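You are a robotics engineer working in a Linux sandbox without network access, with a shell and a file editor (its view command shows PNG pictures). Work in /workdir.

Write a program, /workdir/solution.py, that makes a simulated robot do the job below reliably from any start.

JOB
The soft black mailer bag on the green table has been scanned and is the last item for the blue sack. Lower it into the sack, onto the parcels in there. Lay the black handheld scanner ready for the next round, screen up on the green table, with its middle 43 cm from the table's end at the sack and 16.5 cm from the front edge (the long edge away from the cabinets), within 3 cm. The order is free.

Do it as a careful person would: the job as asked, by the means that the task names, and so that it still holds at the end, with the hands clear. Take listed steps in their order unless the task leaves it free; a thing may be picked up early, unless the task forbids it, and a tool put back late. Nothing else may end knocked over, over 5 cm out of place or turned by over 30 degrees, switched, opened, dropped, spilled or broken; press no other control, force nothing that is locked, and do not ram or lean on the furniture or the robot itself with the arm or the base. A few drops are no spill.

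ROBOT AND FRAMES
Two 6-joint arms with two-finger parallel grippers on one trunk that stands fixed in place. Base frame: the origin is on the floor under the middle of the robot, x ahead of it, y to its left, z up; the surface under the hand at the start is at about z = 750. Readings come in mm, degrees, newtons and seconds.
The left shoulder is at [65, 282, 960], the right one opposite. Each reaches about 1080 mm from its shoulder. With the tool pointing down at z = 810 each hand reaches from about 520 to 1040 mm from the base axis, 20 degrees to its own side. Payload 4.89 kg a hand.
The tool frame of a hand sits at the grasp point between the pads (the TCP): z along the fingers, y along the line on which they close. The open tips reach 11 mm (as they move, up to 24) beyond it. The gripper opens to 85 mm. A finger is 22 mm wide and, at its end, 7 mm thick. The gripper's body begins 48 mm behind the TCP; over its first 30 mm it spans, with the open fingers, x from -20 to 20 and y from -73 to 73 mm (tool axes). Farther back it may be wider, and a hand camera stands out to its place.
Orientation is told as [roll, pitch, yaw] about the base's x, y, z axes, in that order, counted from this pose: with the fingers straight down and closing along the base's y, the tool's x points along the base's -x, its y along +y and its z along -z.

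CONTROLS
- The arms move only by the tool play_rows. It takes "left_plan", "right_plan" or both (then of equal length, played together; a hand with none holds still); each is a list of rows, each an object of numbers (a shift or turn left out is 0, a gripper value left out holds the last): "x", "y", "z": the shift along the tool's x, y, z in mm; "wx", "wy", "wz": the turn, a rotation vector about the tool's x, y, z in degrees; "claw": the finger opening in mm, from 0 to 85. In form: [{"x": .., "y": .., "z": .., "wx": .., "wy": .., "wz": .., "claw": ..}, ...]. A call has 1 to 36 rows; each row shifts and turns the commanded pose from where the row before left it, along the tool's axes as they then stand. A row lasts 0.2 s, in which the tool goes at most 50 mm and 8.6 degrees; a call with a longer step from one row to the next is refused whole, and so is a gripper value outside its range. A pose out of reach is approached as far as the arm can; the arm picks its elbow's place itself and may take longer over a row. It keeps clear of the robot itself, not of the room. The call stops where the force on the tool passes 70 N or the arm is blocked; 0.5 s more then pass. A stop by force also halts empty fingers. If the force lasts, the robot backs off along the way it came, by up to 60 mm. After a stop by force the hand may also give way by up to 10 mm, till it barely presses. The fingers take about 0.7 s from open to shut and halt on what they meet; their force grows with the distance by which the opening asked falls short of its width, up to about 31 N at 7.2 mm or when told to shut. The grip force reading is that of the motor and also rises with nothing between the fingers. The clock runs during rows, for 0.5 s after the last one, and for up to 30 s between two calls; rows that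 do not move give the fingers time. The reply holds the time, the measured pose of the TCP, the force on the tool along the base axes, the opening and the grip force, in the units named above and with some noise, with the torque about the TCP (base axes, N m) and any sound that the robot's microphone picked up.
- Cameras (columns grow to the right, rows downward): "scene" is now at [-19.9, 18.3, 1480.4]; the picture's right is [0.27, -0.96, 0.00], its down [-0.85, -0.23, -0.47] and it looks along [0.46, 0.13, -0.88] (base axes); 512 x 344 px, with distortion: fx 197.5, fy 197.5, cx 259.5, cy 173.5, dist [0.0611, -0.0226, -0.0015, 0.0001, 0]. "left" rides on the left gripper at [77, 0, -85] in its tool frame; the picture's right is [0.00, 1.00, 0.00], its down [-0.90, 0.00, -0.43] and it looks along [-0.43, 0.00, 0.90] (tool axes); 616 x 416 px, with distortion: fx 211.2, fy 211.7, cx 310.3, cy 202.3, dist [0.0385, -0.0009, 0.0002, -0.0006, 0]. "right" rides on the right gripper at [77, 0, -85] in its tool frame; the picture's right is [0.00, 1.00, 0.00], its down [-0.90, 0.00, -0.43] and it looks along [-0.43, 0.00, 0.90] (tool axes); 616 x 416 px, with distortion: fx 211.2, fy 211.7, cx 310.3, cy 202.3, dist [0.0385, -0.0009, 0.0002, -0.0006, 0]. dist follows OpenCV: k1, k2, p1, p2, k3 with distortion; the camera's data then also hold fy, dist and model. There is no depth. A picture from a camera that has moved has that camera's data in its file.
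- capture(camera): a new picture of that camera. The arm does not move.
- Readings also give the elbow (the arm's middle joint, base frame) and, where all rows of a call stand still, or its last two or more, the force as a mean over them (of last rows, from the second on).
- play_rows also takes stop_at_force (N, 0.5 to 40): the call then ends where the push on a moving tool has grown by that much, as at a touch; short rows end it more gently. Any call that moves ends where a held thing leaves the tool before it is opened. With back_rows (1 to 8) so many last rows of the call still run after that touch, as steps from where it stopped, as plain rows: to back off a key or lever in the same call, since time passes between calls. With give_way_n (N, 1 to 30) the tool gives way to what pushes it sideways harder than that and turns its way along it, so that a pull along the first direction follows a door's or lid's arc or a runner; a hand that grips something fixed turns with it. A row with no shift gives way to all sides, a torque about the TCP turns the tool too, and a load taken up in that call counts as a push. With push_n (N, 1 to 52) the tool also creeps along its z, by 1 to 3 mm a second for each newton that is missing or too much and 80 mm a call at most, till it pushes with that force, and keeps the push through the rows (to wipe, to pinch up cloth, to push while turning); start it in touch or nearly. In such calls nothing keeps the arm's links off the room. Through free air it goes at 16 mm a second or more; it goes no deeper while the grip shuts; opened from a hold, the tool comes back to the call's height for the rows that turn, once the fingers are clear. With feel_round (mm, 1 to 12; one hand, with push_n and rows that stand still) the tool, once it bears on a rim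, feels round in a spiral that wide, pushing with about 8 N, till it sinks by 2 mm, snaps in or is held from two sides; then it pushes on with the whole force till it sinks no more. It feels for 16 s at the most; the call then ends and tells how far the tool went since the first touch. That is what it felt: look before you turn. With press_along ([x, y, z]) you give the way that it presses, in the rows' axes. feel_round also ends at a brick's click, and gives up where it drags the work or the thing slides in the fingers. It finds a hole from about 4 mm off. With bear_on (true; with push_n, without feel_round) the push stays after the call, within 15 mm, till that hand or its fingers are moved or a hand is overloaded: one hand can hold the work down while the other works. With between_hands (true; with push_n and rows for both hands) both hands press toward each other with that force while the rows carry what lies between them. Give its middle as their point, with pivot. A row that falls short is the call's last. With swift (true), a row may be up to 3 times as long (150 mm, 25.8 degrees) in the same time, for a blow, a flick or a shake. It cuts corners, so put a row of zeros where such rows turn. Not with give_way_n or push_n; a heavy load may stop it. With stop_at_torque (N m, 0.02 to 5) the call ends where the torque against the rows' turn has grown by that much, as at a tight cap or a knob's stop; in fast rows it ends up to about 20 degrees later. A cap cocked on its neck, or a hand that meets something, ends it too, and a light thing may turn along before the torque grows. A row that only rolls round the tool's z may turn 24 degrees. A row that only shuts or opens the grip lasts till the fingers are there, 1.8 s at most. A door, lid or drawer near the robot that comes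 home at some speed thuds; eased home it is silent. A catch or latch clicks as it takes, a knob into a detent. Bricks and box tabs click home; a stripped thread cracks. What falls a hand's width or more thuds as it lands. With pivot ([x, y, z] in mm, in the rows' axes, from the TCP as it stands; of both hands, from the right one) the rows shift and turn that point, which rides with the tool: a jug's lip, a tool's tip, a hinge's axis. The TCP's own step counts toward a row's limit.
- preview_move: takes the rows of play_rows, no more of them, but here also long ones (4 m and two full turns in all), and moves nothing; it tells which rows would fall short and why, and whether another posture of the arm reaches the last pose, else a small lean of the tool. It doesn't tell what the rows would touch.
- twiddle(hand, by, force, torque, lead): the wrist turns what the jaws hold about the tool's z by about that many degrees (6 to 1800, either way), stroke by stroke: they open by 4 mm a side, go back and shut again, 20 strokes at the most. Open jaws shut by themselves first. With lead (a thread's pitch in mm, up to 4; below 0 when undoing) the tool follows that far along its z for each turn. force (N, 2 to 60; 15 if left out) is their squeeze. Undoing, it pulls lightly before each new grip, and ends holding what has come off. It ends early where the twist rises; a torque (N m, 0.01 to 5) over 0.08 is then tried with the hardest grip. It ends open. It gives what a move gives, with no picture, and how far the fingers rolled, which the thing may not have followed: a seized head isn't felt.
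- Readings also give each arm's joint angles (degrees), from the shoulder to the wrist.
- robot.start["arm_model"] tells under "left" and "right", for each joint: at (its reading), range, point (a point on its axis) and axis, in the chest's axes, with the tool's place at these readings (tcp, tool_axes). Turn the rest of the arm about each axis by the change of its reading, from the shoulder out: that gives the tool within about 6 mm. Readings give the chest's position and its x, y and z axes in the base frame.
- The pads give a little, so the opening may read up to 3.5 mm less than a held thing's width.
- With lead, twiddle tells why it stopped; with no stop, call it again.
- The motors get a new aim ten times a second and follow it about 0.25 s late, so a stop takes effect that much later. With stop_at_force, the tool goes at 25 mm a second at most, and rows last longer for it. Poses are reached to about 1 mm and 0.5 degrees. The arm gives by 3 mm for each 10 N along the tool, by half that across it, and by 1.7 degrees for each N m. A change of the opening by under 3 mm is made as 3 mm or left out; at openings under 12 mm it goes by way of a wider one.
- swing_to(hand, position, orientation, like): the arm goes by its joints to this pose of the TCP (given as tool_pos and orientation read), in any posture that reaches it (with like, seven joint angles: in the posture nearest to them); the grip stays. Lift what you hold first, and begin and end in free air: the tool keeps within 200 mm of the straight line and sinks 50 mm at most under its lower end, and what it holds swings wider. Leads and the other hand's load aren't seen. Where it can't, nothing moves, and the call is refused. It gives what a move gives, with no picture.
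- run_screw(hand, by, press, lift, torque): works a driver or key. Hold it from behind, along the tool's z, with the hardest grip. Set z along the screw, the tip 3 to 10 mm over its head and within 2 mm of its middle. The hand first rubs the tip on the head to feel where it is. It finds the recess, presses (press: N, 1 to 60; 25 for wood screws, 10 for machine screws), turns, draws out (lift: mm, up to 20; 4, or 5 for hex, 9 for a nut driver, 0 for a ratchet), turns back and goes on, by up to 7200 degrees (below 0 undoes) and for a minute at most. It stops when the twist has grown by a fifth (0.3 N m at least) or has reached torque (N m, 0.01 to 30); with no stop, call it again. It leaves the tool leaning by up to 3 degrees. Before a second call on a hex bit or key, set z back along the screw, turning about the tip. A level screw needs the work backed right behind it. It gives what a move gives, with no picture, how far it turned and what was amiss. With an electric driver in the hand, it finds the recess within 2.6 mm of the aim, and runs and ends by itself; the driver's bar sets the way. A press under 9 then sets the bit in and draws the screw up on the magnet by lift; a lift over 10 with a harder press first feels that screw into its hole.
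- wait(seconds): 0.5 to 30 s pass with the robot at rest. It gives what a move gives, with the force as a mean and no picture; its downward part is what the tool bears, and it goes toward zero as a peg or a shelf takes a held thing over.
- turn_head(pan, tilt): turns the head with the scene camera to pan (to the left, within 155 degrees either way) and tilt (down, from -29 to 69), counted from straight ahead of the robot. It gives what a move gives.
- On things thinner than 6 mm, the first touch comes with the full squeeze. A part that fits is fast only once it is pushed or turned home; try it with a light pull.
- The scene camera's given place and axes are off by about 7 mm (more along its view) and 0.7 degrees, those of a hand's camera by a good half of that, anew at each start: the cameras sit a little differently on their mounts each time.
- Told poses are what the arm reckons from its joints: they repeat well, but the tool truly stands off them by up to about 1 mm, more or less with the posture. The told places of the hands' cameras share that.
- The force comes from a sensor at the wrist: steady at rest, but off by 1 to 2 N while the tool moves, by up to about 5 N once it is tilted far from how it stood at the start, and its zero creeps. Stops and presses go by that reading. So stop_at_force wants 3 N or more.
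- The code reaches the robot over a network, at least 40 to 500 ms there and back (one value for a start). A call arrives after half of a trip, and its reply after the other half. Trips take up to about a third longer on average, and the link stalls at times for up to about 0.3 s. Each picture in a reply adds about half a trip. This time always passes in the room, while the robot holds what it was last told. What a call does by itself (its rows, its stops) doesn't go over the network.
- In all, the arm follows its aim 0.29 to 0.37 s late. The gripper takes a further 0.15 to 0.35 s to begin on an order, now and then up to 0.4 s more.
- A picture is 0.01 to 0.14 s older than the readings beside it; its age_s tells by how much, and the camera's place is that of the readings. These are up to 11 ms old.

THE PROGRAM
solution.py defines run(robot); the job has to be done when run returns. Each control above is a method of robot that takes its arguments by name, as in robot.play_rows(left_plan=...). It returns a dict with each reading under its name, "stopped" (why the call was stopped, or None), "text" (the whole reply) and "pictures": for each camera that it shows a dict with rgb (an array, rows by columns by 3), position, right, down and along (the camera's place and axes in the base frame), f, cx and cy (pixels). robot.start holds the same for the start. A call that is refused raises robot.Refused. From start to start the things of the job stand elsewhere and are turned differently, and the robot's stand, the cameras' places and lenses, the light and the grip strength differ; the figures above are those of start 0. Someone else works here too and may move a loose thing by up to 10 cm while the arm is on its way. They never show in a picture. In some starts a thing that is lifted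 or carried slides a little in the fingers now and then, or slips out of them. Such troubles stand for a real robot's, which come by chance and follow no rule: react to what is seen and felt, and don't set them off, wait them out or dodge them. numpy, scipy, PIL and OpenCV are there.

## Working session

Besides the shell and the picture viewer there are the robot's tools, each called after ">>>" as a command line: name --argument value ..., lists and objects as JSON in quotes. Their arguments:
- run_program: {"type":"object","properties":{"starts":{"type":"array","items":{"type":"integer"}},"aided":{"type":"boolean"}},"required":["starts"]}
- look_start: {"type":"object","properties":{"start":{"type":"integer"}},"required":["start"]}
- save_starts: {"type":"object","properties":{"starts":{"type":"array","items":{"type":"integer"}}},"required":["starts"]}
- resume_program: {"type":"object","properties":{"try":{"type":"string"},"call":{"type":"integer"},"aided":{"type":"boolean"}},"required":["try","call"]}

Start 0 reads:
time_s: 0.0
left_tool_pos: [650.6, 306.2, 1032.2]
left_orientation: [0.0, 0.0, 0.0]
left_contact_force: [0.0, 0.0, 0.0]
left_torque: [0.0, 0.0, 0.0]
left_finger_gap: 85.2
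left_grip_force: 0.1
left_joint angles: [-2.0, 14.5, 0.0, 89.8, 104.4, 90.0, -2.0]
left_elbow: [167.0, 417.0, 1371.1]
right_tool_pos: [642.2, -254.0, 1031.6]
right_orientation: [0.0, 0.0, 0.0]
right_contact_force: [0.0, 0.0, 0.0]
right_torque: [0.0, 0.0, 0.0]
right_finger_gap: 85.2
right_grip_force: 0.1
right_joint angles: [3.1, 15.1, 0.0, 89.2, 104.3, 90.0, 3.2]
right_elbow: [170.2, -406.9, 1370.0]
chest position: [-0.2, 0.1, 960.0]
chest axes: [[1.0, -0.0002, 0.0], [0.0002, 1.0, 0.0], [0.0, 0.0, 1.0]]
head pan, tilt: [15.4, 61.7]
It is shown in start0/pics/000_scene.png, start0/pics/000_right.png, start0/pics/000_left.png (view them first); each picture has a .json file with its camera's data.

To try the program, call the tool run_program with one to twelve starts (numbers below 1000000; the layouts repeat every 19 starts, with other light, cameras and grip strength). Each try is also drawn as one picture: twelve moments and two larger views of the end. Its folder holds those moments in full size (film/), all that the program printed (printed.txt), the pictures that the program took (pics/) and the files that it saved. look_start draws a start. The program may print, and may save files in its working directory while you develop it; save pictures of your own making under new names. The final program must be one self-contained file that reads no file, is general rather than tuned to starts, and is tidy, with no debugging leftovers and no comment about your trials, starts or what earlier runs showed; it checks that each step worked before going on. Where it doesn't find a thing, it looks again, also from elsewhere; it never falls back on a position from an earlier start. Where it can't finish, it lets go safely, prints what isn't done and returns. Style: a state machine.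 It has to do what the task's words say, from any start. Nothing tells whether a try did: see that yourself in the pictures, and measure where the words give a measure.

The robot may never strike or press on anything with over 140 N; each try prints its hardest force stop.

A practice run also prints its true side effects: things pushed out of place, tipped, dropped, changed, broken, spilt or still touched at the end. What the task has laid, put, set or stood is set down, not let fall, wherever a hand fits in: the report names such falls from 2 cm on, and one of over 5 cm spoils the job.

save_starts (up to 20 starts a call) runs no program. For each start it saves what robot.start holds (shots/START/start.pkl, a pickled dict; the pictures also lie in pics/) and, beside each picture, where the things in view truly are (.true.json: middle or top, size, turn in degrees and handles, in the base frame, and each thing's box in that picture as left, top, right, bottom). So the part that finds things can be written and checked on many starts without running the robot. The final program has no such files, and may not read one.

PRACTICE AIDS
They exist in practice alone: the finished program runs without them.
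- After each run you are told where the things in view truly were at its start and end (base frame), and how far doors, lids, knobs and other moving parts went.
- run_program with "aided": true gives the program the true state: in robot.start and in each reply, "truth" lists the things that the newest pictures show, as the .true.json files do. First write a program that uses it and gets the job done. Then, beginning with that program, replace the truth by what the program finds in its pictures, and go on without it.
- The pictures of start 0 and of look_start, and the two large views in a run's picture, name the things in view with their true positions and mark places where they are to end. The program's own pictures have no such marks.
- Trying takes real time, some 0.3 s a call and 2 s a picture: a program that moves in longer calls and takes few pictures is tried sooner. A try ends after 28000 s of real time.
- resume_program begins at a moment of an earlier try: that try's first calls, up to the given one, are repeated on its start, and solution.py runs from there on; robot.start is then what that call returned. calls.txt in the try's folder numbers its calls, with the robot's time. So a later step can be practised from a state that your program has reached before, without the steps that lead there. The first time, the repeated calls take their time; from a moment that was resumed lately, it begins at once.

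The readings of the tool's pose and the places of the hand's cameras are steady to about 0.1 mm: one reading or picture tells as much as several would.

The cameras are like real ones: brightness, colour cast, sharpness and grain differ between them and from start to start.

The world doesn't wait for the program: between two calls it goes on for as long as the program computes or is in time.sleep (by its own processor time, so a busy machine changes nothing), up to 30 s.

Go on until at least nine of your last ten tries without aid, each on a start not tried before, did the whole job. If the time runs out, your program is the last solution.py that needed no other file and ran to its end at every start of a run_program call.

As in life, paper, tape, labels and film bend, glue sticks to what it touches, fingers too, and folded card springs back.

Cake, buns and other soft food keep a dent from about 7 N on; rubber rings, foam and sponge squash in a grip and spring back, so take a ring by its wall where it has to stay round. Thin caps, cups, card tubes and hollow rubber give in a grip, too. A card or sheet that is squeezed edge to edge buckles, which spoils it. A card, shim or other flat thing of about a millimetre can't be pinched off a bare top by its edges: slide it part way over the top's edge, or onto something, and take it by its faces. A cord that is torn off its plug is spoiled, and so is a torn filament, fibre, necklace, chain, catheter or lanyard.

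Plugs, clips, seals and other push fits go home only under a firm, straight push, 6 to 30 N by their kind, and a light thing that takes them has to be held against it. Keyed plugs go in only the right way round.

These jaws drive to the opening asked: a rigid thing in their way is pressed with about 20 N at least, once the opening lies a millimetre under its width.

```bash
cd /workdir; ls -laR . | head -50; cat start0/pics/*.json
```

```text
.:
total 16
drwxr-xr-x  4 agent agent 4096 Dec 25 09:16 .
drwxr-xr-x 22 root  root  4096 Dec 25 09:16 ..
drwxr-xr-x  2 agent agent 4096 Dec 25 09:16 pics
drwxr-xr-x  3 agent agent 4096 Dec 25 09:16 start0

./pics:
total 8
drwxr-xr-x 2 agent agent 4096 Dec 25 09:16 .
drwxr-xr-x 4 agent agent 4096 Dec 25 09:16 ..

./start0:
total 12
drwxr-xr-x 3 agent agent 4096 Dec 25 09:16 .
drwxr-xr-x 4 agent agent 4096 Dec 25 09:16 ..
drwxr-xr-x 2 agent agent 4096 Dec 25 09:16 pics

./start0/pics:
total 900
drwxr-xr-x 2 agent agent   4096 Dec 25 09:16 .
drwxr-xr-x 3 agent agent   4096 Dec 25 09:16 ..
-rw-r--r-- 1 agent agent    272 Jan  1  1970 000_left.json
-rw-r--r-- 1 agent agent 336934 Jan  1  1970 000_left.png
-rw-r--r-- 1 agent agent    273 Jan  1  1970 000_right.json
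-rw-r--r-- 1 agent agent 310290 Jan  1  1970 000_right.png
-rw-r--r-- 1 agent agent    273 Jan  1  1970 000_scene.json
-rw-r--r-- 1 agent agent 249091 Jan  1  1970 000_scene.png
{"position": [573.8, 306.1, 1115.9], "right": [0.0005, 1.0, 0.0013], "down": [0.9037, -0.0011, 0.4282], "along": [0.4283, 0.0009, -0.9037], "f": 211.2, "cx": 310.3, "cy": 202.3, "fy": 211.7, "dist": [0.0385, -0.0009, 0.0002, -0.0006, 0], "model": "radial", "age_s": 0.036}{"position": [565.0, -253.7, 1116.2], "right": [0.0009, 1.0, 0.0012], "down": [0.9035, -0.0013, 0.4287], "along": [0.4287, 0.0007, -0.9035], "f": 211.2, "cx": 310.3, "cy": 202.3, "fy": 211.7, "dist": [0.0385, -0.0009, 0.0002, -0.0006, 0], "model": "radial", "age_s": 0.035}{"position": [-19.9, 18.3, 1480.4], "right": [0.2658, -0.964, 0.0], "down": [-0.8492, -0.2342, -0.4734], "along": [0.4563, 0.1258, -0.8809], "f": 197.5, "cx": 259.5, "cy": 173.5, "fy": 197.5, "dist": [0.0611, -0.0226, -0.0015, 0.0001, 0], "model": "radial", "age_s": 0.015}
```

View /workdir/start0/pics/000_scene.png

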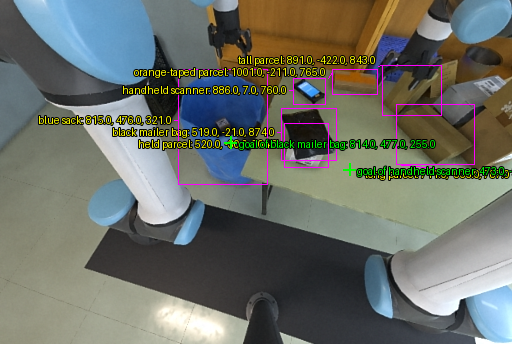

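View /workdir/start0/pics/000_right.png

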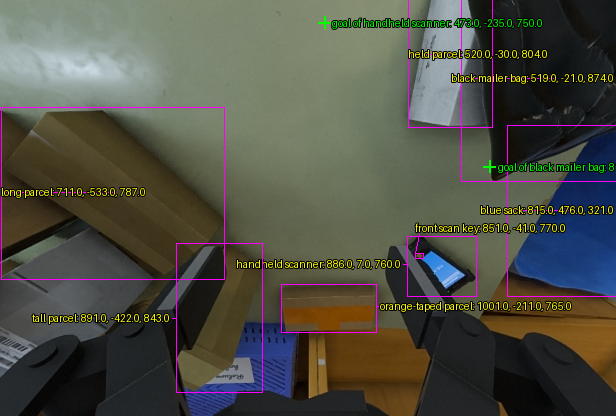

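View /workdir/start0/pics/000_left.png

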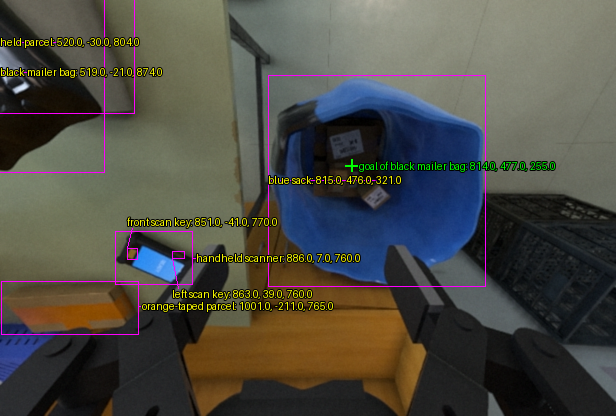

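>>> save_starts --starts '[0,1,2,3,4,5,6,7,8,9,10,11,12,13,14,15,16,17,18]'

```text
shots/0: start.pkl, pics/000_scene.true.json, pics/000_right.true.json, pics/000_left.true.json
shots/1: start.pkl, pics/000_scene.true.json, pics/000_right.true.json, pics/000_left.true.json
shots/2: start.pkl, pics/000_scene.true.json, pics/000_right.true.json, pics/000_left.true.json
shots/3: start.pkl, pics/000_scene.true.json, pics/000_right.true.json, pics/000_left.true.json
shots/4: start.pkl, pics/000_scene.true.json, pics/000_right.true.json, pics/000_left.true.json
shots/5: start.pkl, pics/000_scene.true.json, pics/000_right.true.json, pics/000_left.true.json
shots/6: start.pkl, pics/000_scene.true.json, pics/000_right.true.json, pics/000_left.true.json
shots/7: start.pkl, pics/000_scene.true.json, pics/000_right.true.json, pics/000_left.true.json
shots/8: start.pkl, pics/000_scene.true.json, pics/000_right.true.json, pics/000_left.true.json
shots/9: start.pkl, pics/000_scene.true.json, pics/000_right.true.json, pics/000_left.true.json
shots/10: start.pkl, pics/000_scene.true.json, pics/000_right.true.json, pics/000_left.true.json
shots/11: start.pkl, pics/000_scene.true.json, pics/000_right.true.json, pics/000_left.true.json
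shots/12: start.pkl, pics/000_scene.true.json, pics/000_right.true.json, pics/000_left.true.json
shots/13: start.pkl, pics/000_scene.true.json, pics/000_right.true.json, pics/000_left.true.json
shots/14: start.pkl, pics/000_scene.true.json, pics/000_right.true.json, pics/000_left.true.json
shots/15: start.pkl, pics/000_scene.true.json, pics/000_right.true.json, pics/000_left.true.json
shots/16: start.pkl, pics/000_scene.true.json, pics/000_right.true.json, pics/000_left.true.json
shots/17: start.pkl, pics/000_scene.true.json, pics/000_right.true.json, pics/000_left.true.json
shots/18: start.pkl, pics/000_scene.true.json, pics/000_right.true.json, pics/000_left.true.json
```

```bash
cd /workdir; nproc; free -g; python3 -c "import cv2, scipy, numpy; print(cv2.__version__, scipy.__version__, numpy.__version__)"; pip list 2>/dev/null
```

```text
2
               total        used        free      shared  buff/cache   available
Mem:               3           0           3           0           0           3
Swap:              0           0           0
4.12.0 1.16.1 2.3.5
```

```bash
cd /workdir; ls -R shots/0; for c in scene right left; do cat shots/0/pics/000_$c.true.json; echo; done; python3 -c "
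import pickle,numpy as np
d=pickle.load(open('shots/0/start.pkl','rb'))
for k,v in d.items():
    if k=='pictures':
        for c,p in v.items(): print(c,{a:(b.shape if a=='rgb' else b) for a,b in p.items()})
    else: print(k,repr(v))
"
```

```text
shots/0:
pics
start.pkl

shots/0/pics:
000_left.json
000_left.png
000_left.true.json
000_right.json
000_right.png
000_right.true.json
000_scene.json
000_scene.png
000_scene.true.json
{"time_s": 0.0, "things": [{"name": "black mailer bag", "centre": [519.0, -21.0, 874.0], "corners": [[641.0, -45.0, 874.0], [572.0, 91.0, 874.0], [400.0, 5.0, 874.0], [469.0, -131.0, 875.0]], "top_z": 893.0, "box": [281, 108, 336, 160]}, {"name": "blue sack", "centre": [815.0, 476.0, 321.0], "corners": [[1036.0, 699.0, 490.0], [641.0, 680.0, 541.0], [611.0, 224.0, 536.0], [899.0, 224.0, 525.0]], "top_z": 660.0, "box": [178, 69, 267, 184]}, {"name": "handheld scanner", "centre": [886.0, 7.0, 760.0], "size": [80.0, 160.0, 21.0], "yaw": -37.0, "tilt": 0, "foot_top_z": [750.0, 771.0], "box": [293, 78, 325, 104]}, {"name": "green table", "top": [677.0, -499.0, 750.0], "size": [1340.0, 750.0], "yaw": -94.0}, {"name": "held parcel", "centre": [520.0, -30.0, 804.0], "size": [139.0, 148.0, 108.0], "yaw": -90.0, "tilt": 0, "foot_top_z": [750.0, 858.0], "box": [284, 123, 328, 167]}, {"name": "tall parcel", "centre": [891.0, -422.0, 843.0], "size": [90.0, 92.0, 186.0], "yaw": -45.0, "tilt": 0, "foot_top_z": [750.0, 936.0], "box": [382, 65, 441, 115]}, {"name": "long parcel", "centre": [711.0, -533.0, 787.0], "size": [112.0, 240.0, 75.0], "yaw": -52.0, "tilt": 0, "foot_top_z": [750.0, 825.0], "box": [396, 104, 474, 164]}, {"name": "front scan key", "centre": [851.0, -41.0, 770.0], "handles": [[851.0, -41.0, 771.0]], "moves": "slides", "axis": [0.0, 0.0, -1.0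], "now": -0.0, "shut_open": [0.0, 1.0]}, {"name": "left scan key", "centre": [863.0, 39.0, 760.0], "handles": [[862.0, 39.0, 760.0]], "moves": "slides", "axis": [0.8, -0.59, 0.0], "now": -0.0, "shut_open": [0.0, 1.0]}, {"name": "orange-taped parcel", "centre": [1001.0, -211.0, 765.0], "size": [204.0, 108.0, 31.0], "yaw": -87.0, "tilt": 0, "foot_top_z": [750.0, 781.0], "box": [332, 69, 377, 94]}]}
{"time_s": 0.0, "things": [{"name": "black mailer bag", "centre": [519.0, -21.0, 874.0], "corners": [[641.0, -45.0, 874.0], [572.0, 91.0, 874.0], [400.0, 5.0, 874.0], [469.0, -131.0, 875.0]], "top_z": 893.0, "box": [461, -27, 648, 181]}, {"name": "blue sack", "centre": [815.0, 476.0, 321.0], "corners": [[1036.0, 699.0, 490.0], [641.0, 680.0, 541.0], [611.0, 224.0, 536.0], [899.0, 224.0, 525.0]], "top_z": 660.0, "box": [507, 125, 640, 296]}, {"name": "handheld scanner", "centre": [886.0, 7.0, 760.0], "size": [80.0, 160.0, 21.0], "yaw": -37.0, "tilt": 0, "foot_top_z": [750.0, 771.0], "box": [407, 236, 476, 296]}, {"name": "green table", "top": [677.0, -499.0, 750.0], "size": [1340.0, 750.0], "yaw": -94.0}, {"name": "held parcel", "centre": [520.0, -30.0, 804.0], "size": [139.0, 148.0, 108.0], "yaw": -90.0, "tilt": 0, "foot_top_z": [750.0, 858.0], "box": [408, -17, 492, 127]}, {"name": "tall parcel", "centre": [891.0, -422.0, 843.0], "size": [90.0, 92.0, 186.0], "yaw": -45.0, "tilt": 0, "foot_top_z": [750.0, 936.0], "box": [176, 243, 262, 392]}, {"name": "long parcel", "centre": [711.0, -533.0, 787.0], "size": [112.0, 240.0, 75.0], "yaw": -52.0, "tilt": 0, "foot_top_z": [750.0, 825.0], "box": [1, 107, 224, 279]}, {"name": "front scan key", "centre": [851.0, -41.0, 770.0], "handles": [[851.0, -41.0, 771.0]], "moves": "slides", "axis": [0.0, 0.0, -1.0], "now": -0.0, "shut_open": [0.0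, 1.0], "box": [415, 253, 423, 258]}, {"name": "left scan key", "centre": [863.0, 39.0, 760.0], "handles": [[862.0, 39.0, 760.0]], "moves": "slides", "axis": [0.8, -0.59, 0.0], "now": -0.0, "shut_open": [0.0, 1.0]}, {"name": "orange-taped parcel", "centre": [1001.0, -211.0, 765.0], "size": [204.0, 108.0, 31.0], "yaw": -87.0, "tilt": 0, "foot_top_z": [750.0, 781.0], "box": [281, 284, 376, 332]}]}
{"time_s": 0.0, "things": [{"name": "black mailer bag", "centre": [519.0, -21.0, 874.0], "corners": [[641.0, -45.0, 874.0], [572.0, 91.0, 874.0], [400.0, 5.0, 874.0], [469.0, -131.0, 875.0]], "top_z": 893.0, "box": [-29, -28, 104, 172]}, {"name": "blue sack", "centre": [815.0, 476.0, 321.0], "corners": [[1036.0, 699.0, 490.0], [641.0, 680.0, 541.0], [611.0, 224.0, 536.0], [899.0, 224.0, 525.0]], "top_z": 660.0, "box": [268, 75, 485, 286]}, {"name": "handheld scanner", "centre": [886.0, 7.0, 760.0], "size": [80.0, 160.0, 21.0], "yaw": -37.0, "tilt": 0, "foot_top_z": [750.0, 771.0], "box": [115, 231, 192, 284]}, {"name": "green table", "top": [677.0, -499.0, 750.0], "size": [1340.0, 750.0], "yaw": -94.0}, {"name": "held parcel", "centre": [520.0, -30.0, 804.0], "size": [139.0, 148.0, 108.0], "yaw": -90.0, "tilt": 0, "foot_top_z": [750.0, 858.0], "box": [-20, -27, 134, 113]}, {"name": "tall parcel", "centre": [891.0, -422.0, 843.0], "size": [90.0, 92.0, 186.0], "yaw": -45.0, "tilt": 0, "foot_top_z": [750.0, 936.0]}, {"name": "long parcel", "centre": [711.0, -533.0, 787.0], "size": [112.0, 240.0, 75.0], "yaw": -52.0, "tilt": 0, "foot_top_z": [750.0, 825.0]}, {"name": "front scan key", "centre": [851.0, -41.0, 770.0], "handles": [[851.0, -41.0, 771.0]], "moves": "slides", "axis": [0.0, 0.0, -1.0], "now": -0.0, "shut_open": [0.0, 1.0], "box": [127, 248, 137, 259]}, {"name": "left scan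 key", "centre": [863.0, 39.0, 760.0], "handles": [[862.0, 39.0, 760.0]], "moves": "slides", "axis": [0.8, -0.59, 0.0], "now": -0.0, "shut_open": [0.0, 1.0], "box": [172, 251, 184, 258]}, {"name": "orange-taped parcel", "centre": [1001.0, -211.0, 765.0], "size": [204.0, 108.0, 31.0], "yaw": -87.0, "tilt": 0, "foot_top_z": [750.0, 781.0], "box": [1, 281, 138, 334]}]}
stopped None
text 'time_s: 0.0\nleft_tool_pos: [650.6, 306.2, 1032.2]\nleft_orientation: [0.0, 0.0, 0.0]\nleft_contact_force: [0.0, 0.0, 0.0]\nleft_torque: [0.0, 0.0, 0.0]\nleft_finger_gap: 85.2\nleft_grip_force: 0.1\nleft_joint angles: [-2.0, 14.5, 0.0, 89.8, 104.4, 90.0, -2.0]\nleft_elbow: [167.0, 417.0, 1371.1]\nright_tool_pos: [642.2, -254.0, 1031.6]\nright_orientation: [0.0, 0.0, 0.0]\nright_contact_force: [0.0, 0.0, 0.0]\nright_torque: [0.0, 0.0, 0.0]\nright_finger_gap: 85.2\nright_grip_force: 0.1\nright_joint angles: [3.1, 15.1, 0.0, 89.2, 104.3, 90.0, 3.2]\nright_elbow: [170.2, -406.9, 1370.0]\nchest position: [-0.2, 0.1, 960.0]\nchest axes: [[1.0, -0.0002, 0.0], [0.0002, 1.0, 0.0], [0.0, 0.0, 1.0]]\nhead pan, tilt: [15.4, 61.7]'
time_s 0.0
left_tool_pos [650.6, 306.2, 1032.2]
left_orientation [0.0, 0.0, 0.0]
left_contact_force [0.0, 0.0, 0.0]
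left_torque [0.0, 0.0, 0.0]
left_finger_gap 85.2
left_grip_force 0.1
left_joint angles [-2.0, 14.5, 0.0, 89.8, 104.4, 90.0, -2.0]
left_elbow [167.0, 417.0, 1371.1]
right_tool_pos [642.2, -254.0, 1031.6]
right_orientation [0.0, 0.0, 0.0]
right_contact_force [0.0, 0.0, 0.0]
right_torque [0.0, 0.0, 0.0]
right_finger_gap 85.2
right_grip_force 0.1
right_joint angles [3.1, 15.1, 0.0, 89.2, 104.3, 90.0, 3.2]
right_elbow [170.2, -406.9, 1370.0]
chest position [-0.2, 0.1, 960.0]
chest axes [[1.0, -0.0002, 0.0], [0.0002, 1.0, 0.0], [0.0, 0.0, 1.0]]
head pan, tilt [15.4, 61.7]
scene {'position': array([ -19.9,   18.3, 1480.4]), 'right': array([ 0.2658, -0.964 ,  0.    ]), 'down': array([-0.8492, -0.2342, -0.4734]), 'along': array([ 0.4563,  0.1258, -0.8809]), 'f': 197.5, 'cx': 259.5, 'cy': 173.5, 'fy': 197.5, 'dist': array([ 0.0611, -0.0226, -0.0015,  0.0001,  0.    ]), 'model': 'radial', 'age_s': 0.015, 'rgb': (344, 512, 3)}
right {'position': array([ 565. , -253.7, 1116.2]), 'right': array([9.0e-04, 1.0e+00, 1.2e-03]), 'down': array([ 0.9035, -0.0013,  0.4287]), 'along': array([ 4.287e-01,  7.000e-04, -9.035e-01]), 'f': 211.2, 'cx': 310.3, 'cy': 202.3, 'fy': 211.7, 'dist': array([ 0.0385, -0.0009,  0.0002, -0.0006,  0.    ]), 'model': 'radial', 'age_s': 0.035, 'rgb': (416, 616, 3)}
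left {'position': array([ 573.8,  306.1, 1115.9]), 'right': array([5.0e-04, 1.0e+00, 1.3e-03]), 'down': array([ 0.9037, -0.0011,  0.4282]), 'along': array([ 4.283e-01,  9.000e-04, -9.037e-01]), 'f': 211.2, 'cx': 310.3, 'cy': 202.3, 'fy': 211.7, 'dist': array([ 0.0385, -0.0009,  0.0002, -0.0006,  0.    ]), 'model': 'radial', 'age_s': 0.036, 'rgb': (416, 616, 3)}
arm_model {'left': {'at': [-1.98, 14.53, 0.0, 89.85, 104.36, 89.98, -1.99], 'range': [[-170.0, 170.0], [-95.0, 112.0], [0.0, 0.0], [2.0, 164.0], [-66.0, 273.0], [-170.0, 170.0], [-175.0, 175.0]], 'point': [[60.0, 420.0, 0.0], [64.8, 282.1, 0.0], [64.8, 282.1, 0.0], [166.8, 416.7, 411.4], [546.3, 429.8, 314.1], [550.7, 302.9, 314.1], [650.6, 306.3, 214.1]], 'axis': [[0.0, 0.0, -1.0], [-0.0345, 0.9994, 0.0], [0.0, 0.0, 0.0], [-0.0345, 0.9994, 0.0], [0.0345, -0.9994, 0.0], [0.9994, 0.0345, -0.0003], [0.0003, 0.0003, 1.0]], 'slides': [False, False, False, False, False, False, False], 'tcp': [650.5, 306.2, 72.0], 'tool_axes': [[-1.0, 0.0001, 0.0003], [0.0001, 1.0, -0.0003], [-0.0003, -0.0003, -1.0]]}, 'right': {'at': [3.15, 15.06, 0.0, 89.24, 104.33, 90.03, 3.16], 'range': [[-170.0, 170.0], [-95.0, 112.0], [0.0, 0.0], [2.0, 164.0], [-66.0, 273.0], [-170.0, 170.0], [-175.0, 175.0]], 'point': [[60.0, -420.0, 0.0], [52.4, -282.2, 0.0], [52.4, -282.2, 0.0], [169.9, -406.9, 410.4], [549.2, -386.1, 313.5], [542.2, -259.3, 313.5], [642.1, -253.8, 213.6]], 'axis': [[0.0, 0.0, 1.0], [-0.0549, 0.9985, 0.0], [0.0, 0.0, 0.0], [-0.0549, 0.9985, 0.0], [0.0549, -0.9985, 0.0], [-0.9985, -0.0549, -0.0005], [0.0005, -0.0005, -1.0]], 'slides': [False, False, False, False, False, False, False], 'tcp': [642.2, -253.9, 71.5], 'tool_axes': [[-1.0, 0.0002, -0.0005], [0.0002, 1.0, -0.0005], [0.0005, -0.0005, -1.0]]}}
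```

```bash
cd /workdir; cat > truth.py <<'E'
import json,glob,pickle,numpy as np
def truth(s):
    T={}
    for c in ['scene','right','left']:
        for t in json.load(open(f'shots/{s}/pics/000_{c}.true.json'))['things']:
            T.setdefault(t['name'],t)
    return T
def start(s): return pickle.load(open(f'shots/{s}/start.pkl','rb'))
if __name__=='__main__':
  for s in range(19):
    T=truth(s); d=start(s)
    print('==',s,d['left_tool_pos'],d['right_tool_pos'],d['head pan, tilt'],d['chest position'], d['left_orientation'])
    for n,t in T.items():
        print('   ',n,{k:v for k,v in t.items() if k not in('name','box','moves','shut_open','now','handles')})
E
python3 truth.py
```

```text
== 0 [650.6, 306.2, 1032.2] [642.2, -254.0, 1031.6] [15.4, 61.7] [-0.2, 0.1, 960.0] [0.0, 0.0, 0.0]
    black mailer bag {'centre': [519.0, -21.0, 874.0], 'corners': [[641.0, -45.0, 874.0], [572.0, 91.0, 874.0], [400.0, 5.0, 874.0], [469.0, -131.0, 875.0]], 'top_z': 893.0}
    blue sack {'centre': [815.0, 476.0, 321.0], 'corners': [[1036.0, 699.0, 490.0], [641.0, 680.0, 541.0], [611.0, 224.0, 536.0], [899.0, 224.0, 525.0]], 'top_z': 660.0}
    handheld scanner {'centre': [886.0, 7.0, 760.0], 'size': [80.0, 160.0, 21.0], 'yaw': -37.0, 'tilt': 0, 'foot_top_z': [750.0, 771.0]}
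    green table {'top': [677.0, -499.0, 750.0], 'size': [1340.0, 750.0], 'yaw': -94.0}
    held parcel {'centre': [520.0, -30.0, 804.0], 'size': [139.0, 148.0, 108.0], 'yaw': -90.0, 'tilt': 0, 'foot_top_z': [750.0, 858.0]}
    tall parcel {'centre': [891.0, -422.0, 843.0], 'size': [90.0, 92.0, 186.0], 'yaw': -45.0, 'tilt': 0, 'foot_top_z': [750.0, 936.0]}
    long parcel {'centre': [711.0, -533.0, 787.0], 'size': [112.0, 240.0, 75.0], 'yaw': -52.0, 'tilt': 0, 'foot_top_z': [750.0, 825.0]}
    front scan key {'centre': [851.0, -41.0, 770.0], 'axis': [0.0, 0.0, -1.0]}
    left scan key {'centre': [863.0, 39.0, 760.0], 'axis': [0.8, -0.59, 0.0]}
    orange-taped parcel {'centre': [1001.0, -211.0, 765.0], 'size': [204.0, 108.0, 31.0], 'yaw': -87.0, 'tilt': 0, 'foot_top_z': [750.0, 781.0]}
== 1 [669.3, 285.0, 1062.9] [599.3, -258.4, 1045.2] [17.1, 53.8] [-0.1, 0.0, 960.0] [0.0, 0.0, 0.0]
    black mailer bag {'centre': [519.0, -71.0, 874.0], 'corners': [[641.0, -95.0, 874.0], [572.0, 41.0, 874.0], [400.0, -45.0, 874.0], [469.0, -181.0, 875.0]], 'top_z': 893.0}
    blue sack {'centre': [815.0, 426.0, 321.0], 'corners': [[1036.0, 649.0, 490.0], [641.0, 630.0, 541.0], [611.0, 174.0, 536.0], [899.0, 174.0, 525.0]], 'top_z': 660.0}
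    handheld scanner {'centre': [845.0, -271.0, 760.0], 'size': [80.0, 160.0, 21.0], 'yaw': -37.0, 'tilt': 0, 'foot_top_z': [750.0, 771.0]}
    green table {'top': [677.0, -549.0, 750.0], 'size': [1340.0, 750.0], 'yaw': -94.0}
    held parcel {'centre': [520.0, -80.0, 804.0], 'size': [139.0, 148.0, 108.0], 'yaw': -90.0, 'tilt': 0, 'foot_top_z': [750.0, 858.0]}
    front scan key {'centre': [810.0, -319.0, 770.0], 'axis': [0.0, 0.0, -1.0]}
    left scan key {'centre': [822.0, -239.0, 760.0], 'axis': [0.8, -0.59, 0.0]}
    tall parcel {'centre': [891.0, -472.0, 843.0], 'size': [90.0, 92.0, 186.0], 'yaw': -45.0, 'tilt': 0, 'foot_top_z': [750.0, 936.0]}
    long parcel {'centre': [711.0, -583.0, 787.0], 'size': [112.0, 240.0, 75.0], 'yaw': -52.0, 'tilt': 0, 'foot_top_z': [750.0, 825.0]}
== 2 [539.0, 271.9, 1041.3] [661.2, -303.3, 1007.5] [15.5, 64.3] [-0.0, 0.1, 960.0] [0.0, -0.1, 0.0]
    black mailer bag {'centre': [469.0, -21.0, 874.0], 'corners': [[591.0, -45.0, 874.0], [522.0, 91.0, 874.0], [350.0, 5.0, 874.0], [419.0, -131.0, 875.0]], 'top_z': 893.0}
    blue sack {'centre': [765.0, 476.0, 321.0], 'corners': [[986.0, 699.0, 490.0], [591.0, 680.0, 541.0], [561.0, 224.0, 536.0], [849.0, 224.0, 525.0]], 'top_z': 660.0}
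    handheld scanner {'centre': [699.0, -185.0, 760.0], 'size': [80.0, 160.0, 21.0], 'yaw': -37.0, 'tilt': 0, 'foot_top_z': [750.0, 771.0]}
    green table {'top': [627.0, -499.0, 750.0], 'size': [1340.0, 750.0], 'yaw': -94.0}
    front scan key {'centre': [664.0, -233.0, 770.0], 'axis': [0.0, 0.0, -1.0]}
    tall parcel {'centre': [841.0, -422.0, 843.0], 'size': [90.0, 92.0, 186.0], 'yaw': -45.0, 'tilt': 0, 'foot_top_z': [750.0, 936.0]}
    left scan key {'centre': [676.0, -153.0, 760.0], 'axis': [0.8, -0.59, 0.0]}
    long parcel {'centre': [661.0, -533.0, 787.0], 'size': [112.0, 240.0, 75.0], 'yaw': -52.0, 'tilt': 0, 'foot_top_z': [750.0, 825.0]}
    patterned parcel {'centre': [926.0, -514.0, 856.0], 'size': [85.0, 126.0, 164.0], 'yaw': -72.0, 'tilt': 59, 'foot_top_z': [750.0, 962.0]}
    orange-taped parcel {'centre': [951.0, -211.0, 765.0], 'size': [204.0, 108.0, 31.0], 'yaw': -87.0, 'tilt': 0, 'foot_top_z': [750.0, 781.0]}
    held parcel {'centre': [470.0, -30.0, 804.0], 'size': [139.0, 148.0, 108.0], 'yaw': -90.0, 'tilt': 0, 'foot_top_z': [750.0, 858.0]}
    grey parcel {'centre': [813.0, -666.0, 859.0], 'size': [228.0, 128.0, 98.0], 'yaw': -60.0, 'tilt': 0, 'foot_top_z': [810.0, 908.0]}
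    big parcel {'centre': [658.0, -738.0, 988.0], 'size': [200.0, 190.0, 120.0], 'yaw': -66.0, 'tilt': 0, 'foot_top_z': [928.0, 1048.0]}
== 3 [510.5, 231.7, 1101.8] [601.9, -184.4, 1094.0] [10.2, 52.6] [0.1, 0.1, 959.9] [0.0, 0.0, 0.0]
    black mailer bag {'centre': [469.0, -71.0, 874.0], 'corners': [[591.0, -95.0, 874.0], [522.0, 41.0, 874.0], [350.0, -45.0, 874.0], [419.0, -181.0, 875.0]], 'top_z': 893.0}
    blue sack {'centre': [765.0, 426.0, 321.0], 'corners': [[986.0, 649.0, 490.0], [591.0, 630.0, 541.0], [561.0, 174.0, 536.0], [849.0, 174.0, 525.0]], 'top_z': 660.0}
    handheld scanner {'centre': [816.0, 38.0, 760.0], 'size': [80.0, 160.0, 21.0], 'yaw': -37.0, 'tilt': 0, 'foot_top_z': [750.0, 771.0]}
    green table {'top': [627.0, -549.0, 750.0], 'size': [1340.0, 750.0], 'yaw': -94.0}
    held parcel {'centre': [470.0, -80.0, 804.0], 'size': [139.0, 148.0, 108.0], 'yaw': -90.0, 'tilt': 0, 'foot_top_z': [750.0, 858.0]}
    front scan key {'centre': [781.0, -10.0, 770.0], 'axis': [0.0, 0.0, -1.0]}
== 4 [639.8, 421.9, 1006.0] [550.1, -107.3, 1024.4] [21.1, 50.3] [0.0, -0.2, 959.9] [0.0, 0.0, 0.0]
    black mailer bag {'centre': [519.0, 29.0, 874.0], 'corners': [[641.0, 5.0, 874.0], [572.0, 141.0, 874.0], [400.0, 55.0, 874.0], [469.0, -81.0, 875.0]], 'top_z': 893.0}
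    blue sack {'centre': [815.0, 526.0, 321.0], 'corners': [[1036.0, 749.0, 490.0], [641.0, 730.0, 541.0], [611.0, 274.0, 536.0], [899.0, 274.0, 525.0]], 'top_z': 660.0}
    handheld scanner {'centre': [987.0, 101.0, 760.0], 'size': [80.0, 160.0, 21.0], 'yaw': -37.0, 'tilt': 0, 'foot_top_z': [750.0, 771.0]}
    green table {'top': [677.0, -449.0, 750.0], 'size': [1340.0, 750.0], 'yaw': -94.0}
    held parcel {'centre': [520.0, 20.0, 804.0], 'size': [139.0, 148.0, 108.0], 'yaw': -90.0, 'tilt': 0, 'foot_top_z': [750.0, 858.0]}
== 5 [693.3, 345.5, 1048.6] [583.6, -254.6, 1021.2] [12.2, 48.1] [0.1, -0.1, 960.1] [0.0, 0.0, -0.1]
    black mailer bag {'centre': [519.0, -71.0, 874.0], 'corners': [[641.0, -95.0, 874.0], [572.0, 41.0, 874.0], [400.0, -45.0, 874.0], [469.0, -181.0, 875.0]], 'top_z': 893.0}
    blue sack {'centre': [815.0, 426.0, 321.0], 'corners': [[1036.0, 649.0, 490.0], [641.0, 630.0, 541.0], [611.0, 174.0, 536.0], [899.0, 174.0, 525.0]], 'top_z': 660.0}
    handheld scanner {'centre': [896.0, 51.0, 760.0], 'size': [80.0, 160.0, 21.0], 'yaw': -37.0, 'tilt': 0, 'foot_top_z': [750.0, 771.0]}
    green table {'top': [677.0, -549.0, 750.0], 'size': [1340.0, 750.0], 'yaw': -94.0}
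    held parcel {'centre': [520.0, -80.0, 804.0], 'size': [139.0, 148.0, 108.0], 'yaw': -90.0, 'tilt': 0, 'foot_top_z': [750.0, 858.0]}
    tall parcel {'centre': [891.0, -472.0, 843.0], 'size': [90.0, 92.0, 186.0], 'yaw': -45.0, 'tilt': 0, 'foot_top_z': [750.0, 936.0]}
    long parcel {'centre': [711.0, -583.0, 787.0], 'size': [112.0, 240.0, 75.0], 'yaw': -52.0, 'tilt': 0, 'foot_top_z': [750.0, 825.0]}
    left scan key {'centre': [873.0, 83.0, 760.0], 'axis': [0.8, -0.59, 0.0]}
== 6 [564.8, 235.9, 1050.4] [673.9, -233.3, 1019.3] [27.6, 52.7] [0.1, -0.0, 960.0] [0.0, -0.1, 0.0]
    black mailer bag {'centre': [519.0, -21.0, 874.0], 'corners': [[641.0, -45.0, 874.0], [572.0, 91.0, 874.0], [400.0, 5.0, 874.0], [469.0, -131.0, 875.0]], 'top_z': 893.0}
    blue sack {'centre': [815.0, 476.0, 321.0], 'corners': [[1036.0, 699.0, 490.0], [641.0, 680.0, 541.0], [611.0, 224.0, 536.0], [899.0, 224.0, 525.0]], 'top_z': 660.0}
    handheld scanner {'centre': [767.0, -150.0, 760.0], 'size': [80.0, 160.0, 21.0], 'yaw': -37.0, 'tilt': 0, 'foot_top_z': [750.0, 771.0]}
    green table {'top': [677.0, -499.0, 750.0], 'size': [1340.0, 750.0], 'yaw': -94.0}
    front scan key {'centre': [732.0, -198.0, 770.0], 'axis': [0.0, 0.0, -1.0]}
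    left scan key {'centre': [744.0, -118.0, 760.0], 'axis': [0.8, -0.59, 0.0]}
    held parcel {'centre': [520.0, -30.0, 804.0], 'size': [139.0, 148.0, 108.0], 'yaw': -90.0, 'tilt': 0, 'foot_top_z': [750.0, 858.0]}
    tall parcel {'centre': [891.0, -422.0, 843.0], 'size': [90.0, 92.0, 186.0], 'yaw': -45.0, 'tilt': 0, 'foot_top_z': [750.0, 936.0]}
    long parcel {'centre': [711.0, -533.0, 787.0], 'size': [112.0, 240.0, 75.0], 'yaw': -52.0, 'tilt': 0, 'foot_top_z': [750.0, 825.0]}
    orange-taped parcel {'centre': [1001.0, -211.0, 765.0], 'size': [204.0, 108.0, 31.0], 'yaw': -87.0, 'tilt': 0, 'foot_top_z': [750.0, 781.0]}
    patterned parcel {'centre': [976.0, -514.0, 856.0], 'size': [85.0, 126.0, 164.0], 'yaw': -72.0, 'tilt': 59, 'foot_top_z': [750.0, 962.0]}
== 7 [585.8, 482.8, 1025.2] [550.1, -106.4, 1093.2] [20.0, 51.6] [0.0, -0.2, 959.8] [0.0, 0.0, 0.0]
    black mailer bag {'centre': [469.0, 29.0, 874.0], 'corners': [[591.0, 5.0, 874.0], [522.0, 141.0, 874.0], [350.0, 55.0, 874.0], [419.0, -81.0, 875.0]], 'top_z': 893.0}
    blue sack {'centre': [765.0, 526.0, 321.0], 'corners': [[986.0, 749.0, 490.0], [591.0, 730.0, 541.0], [561.0, 274.0, 536.0], [849.0, 274.0, 525.0]], 'top_z': 660.0}
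    handheld scanner {'centre': [714.0, 127.0, 760.0], 'size': [80.0, 160.0, 21.0], 'yaw': -37.0, 'tilt': 0, 'foot_top_z': [750.0, 771.0]}
    green table {'top': [627.0, -449.0, 750.0], 'size': [1340.0, 750.0], 'yaw': -94.0}
    held parcel {'centre': [470.0, 20.0, 804.0], 'size': [139.0, 148.0, 108.0], 'yaw': -90.0, 'tilt': 0, 'foot_top_z': [750.0, 858.0]}
    front scan key {'centre': [679.0, 79.0, 770.0], 'axis': [0.0, 0.0, -1.0]}
    left scan key {'centre': [691.0, 159.0, 760.0], 'axis': [0.8, -0.59, 0.0]}
== 8 [547.7, 320.7, 1095.7] [617.3, -153.2, 1078.4] [26.8, 48.9] [0.1, -0.0, 960.0] [0.0, 0.0, 0.0]
    black mailer bag {'centre': [519.0, 29.0, 874.0], 'corners': [[641.0, 5.0, 874.0], [572.0, 141.0, 874.0], [400.0, 55.0, 874.0], [469.0, -81.0, 875.0]], 'top_z': 893.0}
    blue sack {'centre': [815.0, 526.0, 321.0], 'corners': [[1036.0, 749.0, 490.0], [641.0, 730.0, 541.0], [611.0, 274.0, 536.0], [899.0, 274.0, 525.0]], 'top_z': 660.0}
    handheld scanner {'centre': [752.0, -56.0, 760.0], 'size': [80.0, 160.0, 21.0], 'yaw': -37.0, 'tilt': 0, 'foot_top_z': [750.0, 771.0]}
    green table {'top': [677.0, -449.0, 750.0], 'size': [1340.0, 750.0], 'yaw': -94.0}
    front scan key {'centre': [717.0, -104.0, 770.0], 'axis': [0.0, 0.0, -1.0]}
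    held parcel {'centre': [520.0, 20.0, 804.0], 'size': [139.0, 148.0, 108.0], 'yaw': -90.0, 'tilt': 0, 'foot_top_z': [750.0, 858.0]}
    left scan key {'centre': [729.0, -24.0, 760.0], 'axis': [0.8, -0.59, 0.0]}
    tall parcel {'centre': [891.0, -372.0, 843.0], 'size': [90.0, 92.0, 186.0], 'yaw': -45.0, 'tilt': 0, 'foot_top_z': [750.0, 936.0]}
    long parcel {'centre': [711.0, -483.0, 787.0], 'size': [112.0, 240.0, 75.0], 'yaw': -52.0, 'tilt': 0, 'foot_top_z': [750.0, 825.0]}
== 9 [638.5, 266.2, 1063.8] [529.2, -185.2, 1074.3] [9.5, 59.8] [0.1, 0.1, 959.9] [0.0, 0.0, 0.0]
    black mailer bag {'centre': [519.0, -71.0, 874.0], 'corners': [[641.0, -94.0, 874.0], [572.0, 41.0, 874.0], [400.0, -45.0, 874.0], [469.0, -180.0, 875.0]], 'top_z': 893.0}
    blue sack {'centre': [814.0, 427.0, 321.0], 'corners': [[1036.0, 649.0, 490.0], [641.0, 630.0, 541.0], [610.0, 174.0, 536.0], [899.0, 175.0, 525.0]], 'top_z': 660.0}
    handheld scanner {'centre': [814.0, -95.0, 760.0], 'size': [80.0, 160.0, 21.0], 'yaw': -37.0, 'tilt': 0, 'foot_top_z': [750.0, 771.0]}
    green table {'top': [677.0, -549.0, 750.0], 'size': [1340.0, 750.0], 'yaw': -94.0}
    held parcel {'centre': [520.0, -80.0, 804.0], 'size': [139.0, 148.0, 108.0], 'yaw': -90.0, 'tilt': 0, 'foot_top_z': [750.0, 858.0]}
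    front scan key {'centre': [779.0, -142.0, 770.0], 'axis': [0.0, 0.0, -1.0]}
    left scan key {'centre': [791.0, -63.0, 760.0], 'axis': [0.8, -0.59, 0.0]}
== 10 [508.6, 234.2, 1101.6] [604.9, -274.3, 1096.5] [11.0, 50.7] [0.0, 0.1, 960.1] [-0.1, 0.1, 0.0]
    black mailer bag {'centre': [569.0, -71.0, 874.0], 'corners': [[691.0, -95.0, 874.0], [622.0, 41.0, 874.0], [450.0, -45.0, 874.0], [519.0, -181.0, 875.0]], 'top_z': 893.0}
    blue sack {'centre': [865.0, 426.0, 321.0], 'corners': [[1086.0, 649.0, 490.0], [691.0, 630.0, 541.0], [661.0, 174.0, 536.0], [949.0, 174.0, 525.0]], 'top_z': 660.0}
    handheld scanner {'centre': [884.0, -196.0, 760.0], 'size': [80.0, 160.0, 21.0], 'yaw': -37.0, 'tilt': 0, 'foot_top_z': [750.0, 771.0]}
    green table {'top': [727.0, -549.0, 750.0], 'size': [1340.0, 750.0], 'yaw': -94.0}
    held parcel {'centre': [570.0, -80.0, 804.0], 'size': [139.0, 148.0, 108.0], 'yaw': -90.0, 'tilt': 0, 'foot_top_z': [750.0, 858.0]}
    front scan key {'centre': [849.0, -244.0, 770.0], 'axis': [0.0, 0.0, -1.0]}
    left scan key {'centre': [861.0, -164.0, 760.0], 'axis': [0.8, -0.59, 0.0]}
== 11 [619.7, 422.4, 1024.8] [553.6, -89.1, 1109.6] [15.9, 47.7] [-0.0, -0.1, 960.1] [0.0, 0.0, 0.0]
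    black mailer bag {'centre': [519.0, 29.0, 874.0], 'corners': [[641.0, 6.0, 874.0], [572.0, 141.0, 874.0], [400.0, 55.0, 874.0], [469.0, -80.0, 875.0]], 'top_z': 893.0}
    blue sack {'centre': [814.0, 527.0, 321.0], 'corners': [[1036.0, 749.0, 490.0], [641.0, 730.0, 541.0], [610.0, 274.0, 536.0], [899.0, 275.0, 525.0]], 'top_z': 660.0}
    handheld scanner {'centre': [728.0, 93.0, 760.0], 'size': [80.0, 160.0, 21.0], 'yaw': -37.0, 'tilt': 0, 'foot_top_z': [750.0, 771.0]}
    green table {'top': [677.0, -449.0, 750.0], 'size': [1340.0, 750.0], 'yaw': -94.0}
    held parcel {'centre': [520.0, 20.0, 804.0], 'size': [139.0, 148.0, 108.0], 'yaw': -90.0, 'tilt': 0, 'foot_top_z': [750.0, 858.0]}
    front scan key {'centre': [693.0, 46.0, 770.0], 'axis': [0.0, 0.0, -1.0]}
    left scan key {'centre': [705.0, 125.0, 760.0], 'axis': [0.8, -0.59, 0.0]}
== 12 [665.9, 268.4, 1077.4] [521.6, -205.4, 1097.3] [16.9, 50.1] [0.1, -0.1, 959.9] [0.0, 0.0, 0.0]
    black mailer bag {'centre': [569.0, -71.0, 874.0], 'corners': [[691.0, -95.0, 874.0], [622.0, 41.0, 874.0], [450.0, -45.0, 874.0], [519.0, -181.0, 875.0]], 'top_z': 893.0}
    blue sack {'centre': [865.0, 426.0, 321.0], 'corners': [[1086.0, 649.0, 490.0], [691.0, 630.0, 541.0], [661.0, 174.0, 536.0], [949.0, 174.0, 525.0]], 'top_z': 660.0}
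    handheld scanner {'centre': [1028.0, -10.0, 760.0], 'size': [80.0, 160.0, 21.0], 'yaw': -37.0, 'tilt': 0, 'foot_top_z': [750.0, 771.0]}
    green table {'top': [727.0, -549.0, 750.0], 'size': [1340.0, 750.0], 'yaw': -94.0}
    held parcel {'centre': [570.0, -80.0, 804.0], 'size': [139.0, 148.0, 108.0], 'yaw': -90.0, 'tilt': 0, 'foot_top_z': [750.0, 858.0]}
== 13 [647.6, 244.2, 1014.6] [556.5, -241.1, 1044.9] [21.4, 53.8] [-0.1, 0.0, 960.0] [0.0, 0.0, 0.0]
    black mailer bag {'centre': [519.0, -71.0, 874.0], 'corners': [[641.0, -95.0, 874.0], [572.0, 41.0, 874.0], [400.0, -45.0, 874.0], [469.0, -181.0, 875.0]], 'top_z': 893.0}
    blue sack {'centre': [815.0, 426.0, 321.0], 'corners': [[1036.0, 649.0, 490.0], [641.0, 630.0, 541.0], [611.0, 174.0, 536.0], [899.0, 174.0, 525.0]], 'top_z': 660.0}
    handheld scanner {'centre': [840.0, -82.0, 760.0], 'size': [80.0, 160.0, 21.0], 'yaw': -37.0, 'tilt': 0, 'foot_top_z': [750.0, 771.0]}
    green table {'top': [677.0, -549.0, 750.0], 'size': [1340.0, 750.0], 'yaw': -94.0}
    held parcel {'centre': [520.0, -80.0, 804.0], 'size': [139.0, 148.0, 108.0], 'yaw': -90.0, 'tilt': 0, 'foot_top_z': [750.0, 858.0]}
    front scan key {'centre': [805.0, -130.0, 770.0], 'axis': [0.0, 0.0, -1.0]}
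    left scan key {'centre': [817.0, -50.0, 760.0], 'axis': [0.8, -0.59, 0.0]}
== 14 [648.3, 428.4, 1025.9] [543.1, -137.4, 1075.3] [6.6, 53.9] [-0.0, -0.0, 960.1] [0.0, 0.0, 0.0]
    black mailer bag {'centre': [569.0, 29.0, 874.0], 'corners': [[691.0, 5.0, 874.0], [622.0, 141.0, 874.0], [450.0, 55.0, 874.0], [519.0, -81.0, 875.0]], 'top_z': 893.0}
    blue sack {'centre': [865.0, 526.0, 321.0], 'corners': [[1086.0, 749.0, 490.0], [691.0, 730.0, 541.0], [661.0, 274.0, 536.0], [949.0, 274.0, 525.0]], 'top_z': 660.0}
    handheld scanner {'centre': [833.0, -132.0, 760.0], 'size': [80.0, 160.0, 21.0], 'yaw': -37.0, 'tilt': 0, 'foot_top_z': [750.0, 771.0]}
    green table {'top': [727.0, -449.0, 750.0], 'size': [1340.0, 750.0], 'yaw': -94.0}
    held parcel {'centre': [570.0, 20.0, 804.0], 'size': [139.0, 148.0, 108.0], 'yaw': -90.0, 'tilt': 0, 'foot_top_z': [750.0, 858.0]}
    front scan key {'centre': [798.0, -180.0, 770.0], 'axis': [0.0, 0.0, -1.0]}
    left scan key {'centre': [810.0, -100.0, 760.0], 'axis': [0.8, -0.59, 0.0]}
== 15 [516.5, 217.0, 1112.7] [615.8, -227.2, 1062.9] [26.5, 56.5] [-0.0, -0.0, 960.0] [0.0, 0.0, 0.0]
    black mailer bag {'centre': [519.0, 29.0, 874.0], 'corners': [[641.0, 5.0, 874.0], [572.0, 141.0, 874.0], [400.0, 55.0, 874.0], [469.0, -81.0, 875.0]], 'top_z': 893.0}
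    blue sack {'centre': [815.0, 526.0, 321.0], 'corners': [[1036.0, 749.0, 490.0], [641.0, 730.0, 541.0], [611.0, 274.0, 536.0], [899.0, 274.0, 525.0]], 'top_z': 660.0}
    handheld scanner {'centre': [836.0, -134.0, 760.0], 'size': [80.0, 160.0, 21.0], 'yaw': -37.0, 'tilt': 0, 'foot_top_z': [750.0, 771.0]}
    green table {'top': [677.0, -449.0, 750.0], 'size': [1340.0, 750.0], 'yaw': -94.0}
    front scan key {'centre': [801.0, -182.0, 770.0], 'axis': [0.0, 0.0, -1.0]}
    held parcel {'centre': [520.0, 20.0, 804.0], 'size': [139.0, 148.0, 108.0], 'yaw': -90.0, 'tilt': 0, 'foot_top_z': [750.0, 858.0]}
    tall parcel {'centre': [891.0, -372.0, 843.0], 'size': [90.0, 92.0, 186.0], 'yaw': -45.0, 'tilt': 0, 'foot_top_z': [750.0, 936.0]}
    long parcel {'centre': [711.0, -483.0, 787.0], 'size': [112.0, 240.0, 75.0], 'yaw': -52.0, 'tilt': 0, 'foot_top_z': [750.0, 825.0]}
== 16 [593.1, 388.3, 1114.2] [556.4, -67.3, 1061.5] [31.6, 57.6] [-0.1, 0.2, 960.1] [0.0, 0.0, 0.0]
    black mailer bag {'centre': [519.0, 29.0, 874.0], 'corners': [[641.0, 5.0, 874.0], [572.0, 141.0, 874.0], [400.0, 55.0, 874.0], [469.0, -81.0, 875.0]], 'top_z': 893.0}
    blue sack {'centre': [815.0, 526.0, 321.0], 'corners': [[1036.0, 749.0, 490.0], [641.0, 730.0, 541.0], [611.0, 274.0, 536.0], [899.0, 274.0, 525.0]], 'top_z': 660.0}
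    handheld scanner {'centre': [802.0, 147.0, 760.0], 'size': [80.0, 160.0, 21.0], 'yaw': -37.0, 'tilt': 0, 'foot_top_z': [750.0, 771.0]}
    green table {'top': [677.0, -449.0, 750.0], 'size': [1340.0, 750.0], 'yaw': -94.0}
    held parcel {'centre': [520.0, 20.0, 804.0], 'size': [139.0, 148.0, 108.0], 'yaw': -90.0, 'tilt': 0, 'foot_top_z': [750.0, 858.0]}
    front scan key {'centre': [767.0, 99.0, 770.0], 'axis': [0.0, 0.0, -1.0]}
    left scan key {'centre': [779.0, 179.0, 760.0], 'axis': [0.8, -0.59, 0.0]}
== 17 [689.4, 348.9, 1021.5] [539.6, -152.1, 1034.1] [9.9, 48.0] [0.1, -0.2, 959.8] [0.0, 0.0, 0.0]
    black mailer bag {'centre': [469.0, -71.0, 874.0], 'corners': [[591.0, -95.0, 874.0], [522.0, 41.0, 874.0], [350.0, -45.0, 874.0], [419.0, -181.0, 875.0]], 'top_z': 893.0}
    blue sack {'centre': [765.0, 426.0, 321.0], 'corners': [[986.0, 649.0, 490.0], [591.0, 630.0, 541.0], [561.0, 174.0, 536.0], [849.0, 174.0, 525.0]], 'top_z': 660.0}
    handheld scanner {'centre': [860.0, 13.0, 760.0], 'size': [80.0, 160.0, 21.0], 'yaw': -37.0, 'tilt': 0, 'foot_top_z': [750.0, 771.0]}
    green table {'top': [627.0, -549.0, 750.0], 'size': [1340.0, 750.0], 'yaw': -94.0}
    held parcel {'centre': [470.0, -80.0, 804.0], 'size': [139.0, 148.0, 108.0], 'yaw': -90.0, 'tilt': 0, 'foot_top_z': [750.0, 858.0]}
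    front scan key {'centre': [825.0, -35.0, 770.0], 'axis': [0.0, 0.0, -1.0]}
    left scan key {'centre': [837.0, 45.0, 760.0], 'axis': [0.8, -0.59, 0.0]}
== 18 [620.0, 342.4, 1100.9] [508.0, -236.5, 1044.6] [21.4, 55.9] [-0.1, 0.2, 959.9] [0.0, -0.1, -0.1]
    black mailer bag {'centre': [469.0, -71.0, 874.0], 'corners': [[591.0, -95.0, 874.0], [522.0, 41.0, 874.0], [350.0, -45.0, 874.0], [419.0, -181.0, 875.0]], 'top_z': 893.0}
    blue sack {'centre': [765.0, 426.0, 321.0], 'corners': [[986.0, 649.0, 490.0], [591.0, 630.0, 541.0], [561.0, 174.0, 536.0], [849.0, 174.0, 525.0]], 'top_z': 660.0}
    handheld scanner {'centre': [731.0, 30.0, 760.0], 'size': [80.0, 160.0, 21.0], 'yaw': -37.0, 'tilt': 0, 'foot_top_z': [750.0, 771.0]}
    green table {'top': [627.0, -549.0, 750.0], 'size': [1340.0, 750.0], 'yaw': -94.0}
    held parcel {'centre': [470.0, -80.0, 804.0], 'size': [139.0, 148.0, 108.0], 'yaw': -90.0, 'tilt': 0, 'foot_top_z': [750.0, 858.0]}
    front scan key {'centre': [696.0, -18.0, 770.0], 'axis': [0.0, 0.0, -1.0]}
    left scan key {'centre': [708.0, 62.0, 760.0], 'axis': [0.8, -0.59, 0.0]}
```

```bash
cd /workdir; python3 -c "
import cv2,numpy as np
for c in ['scene','left','right']:
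  for k,rng in enumerate([range(0,9),range(9,18)]):
    ims=[cv2.imread(f'shots/{s}/pics/000_{c}.png') for s in rng]
    im=np.vstack([np.hstack(ims[i*3:i*3+3]) for i in range(3)])
    cv2.imwrite(f'pics/m_{c}_{k}.png',im)
"
```

```text
(no output)
```

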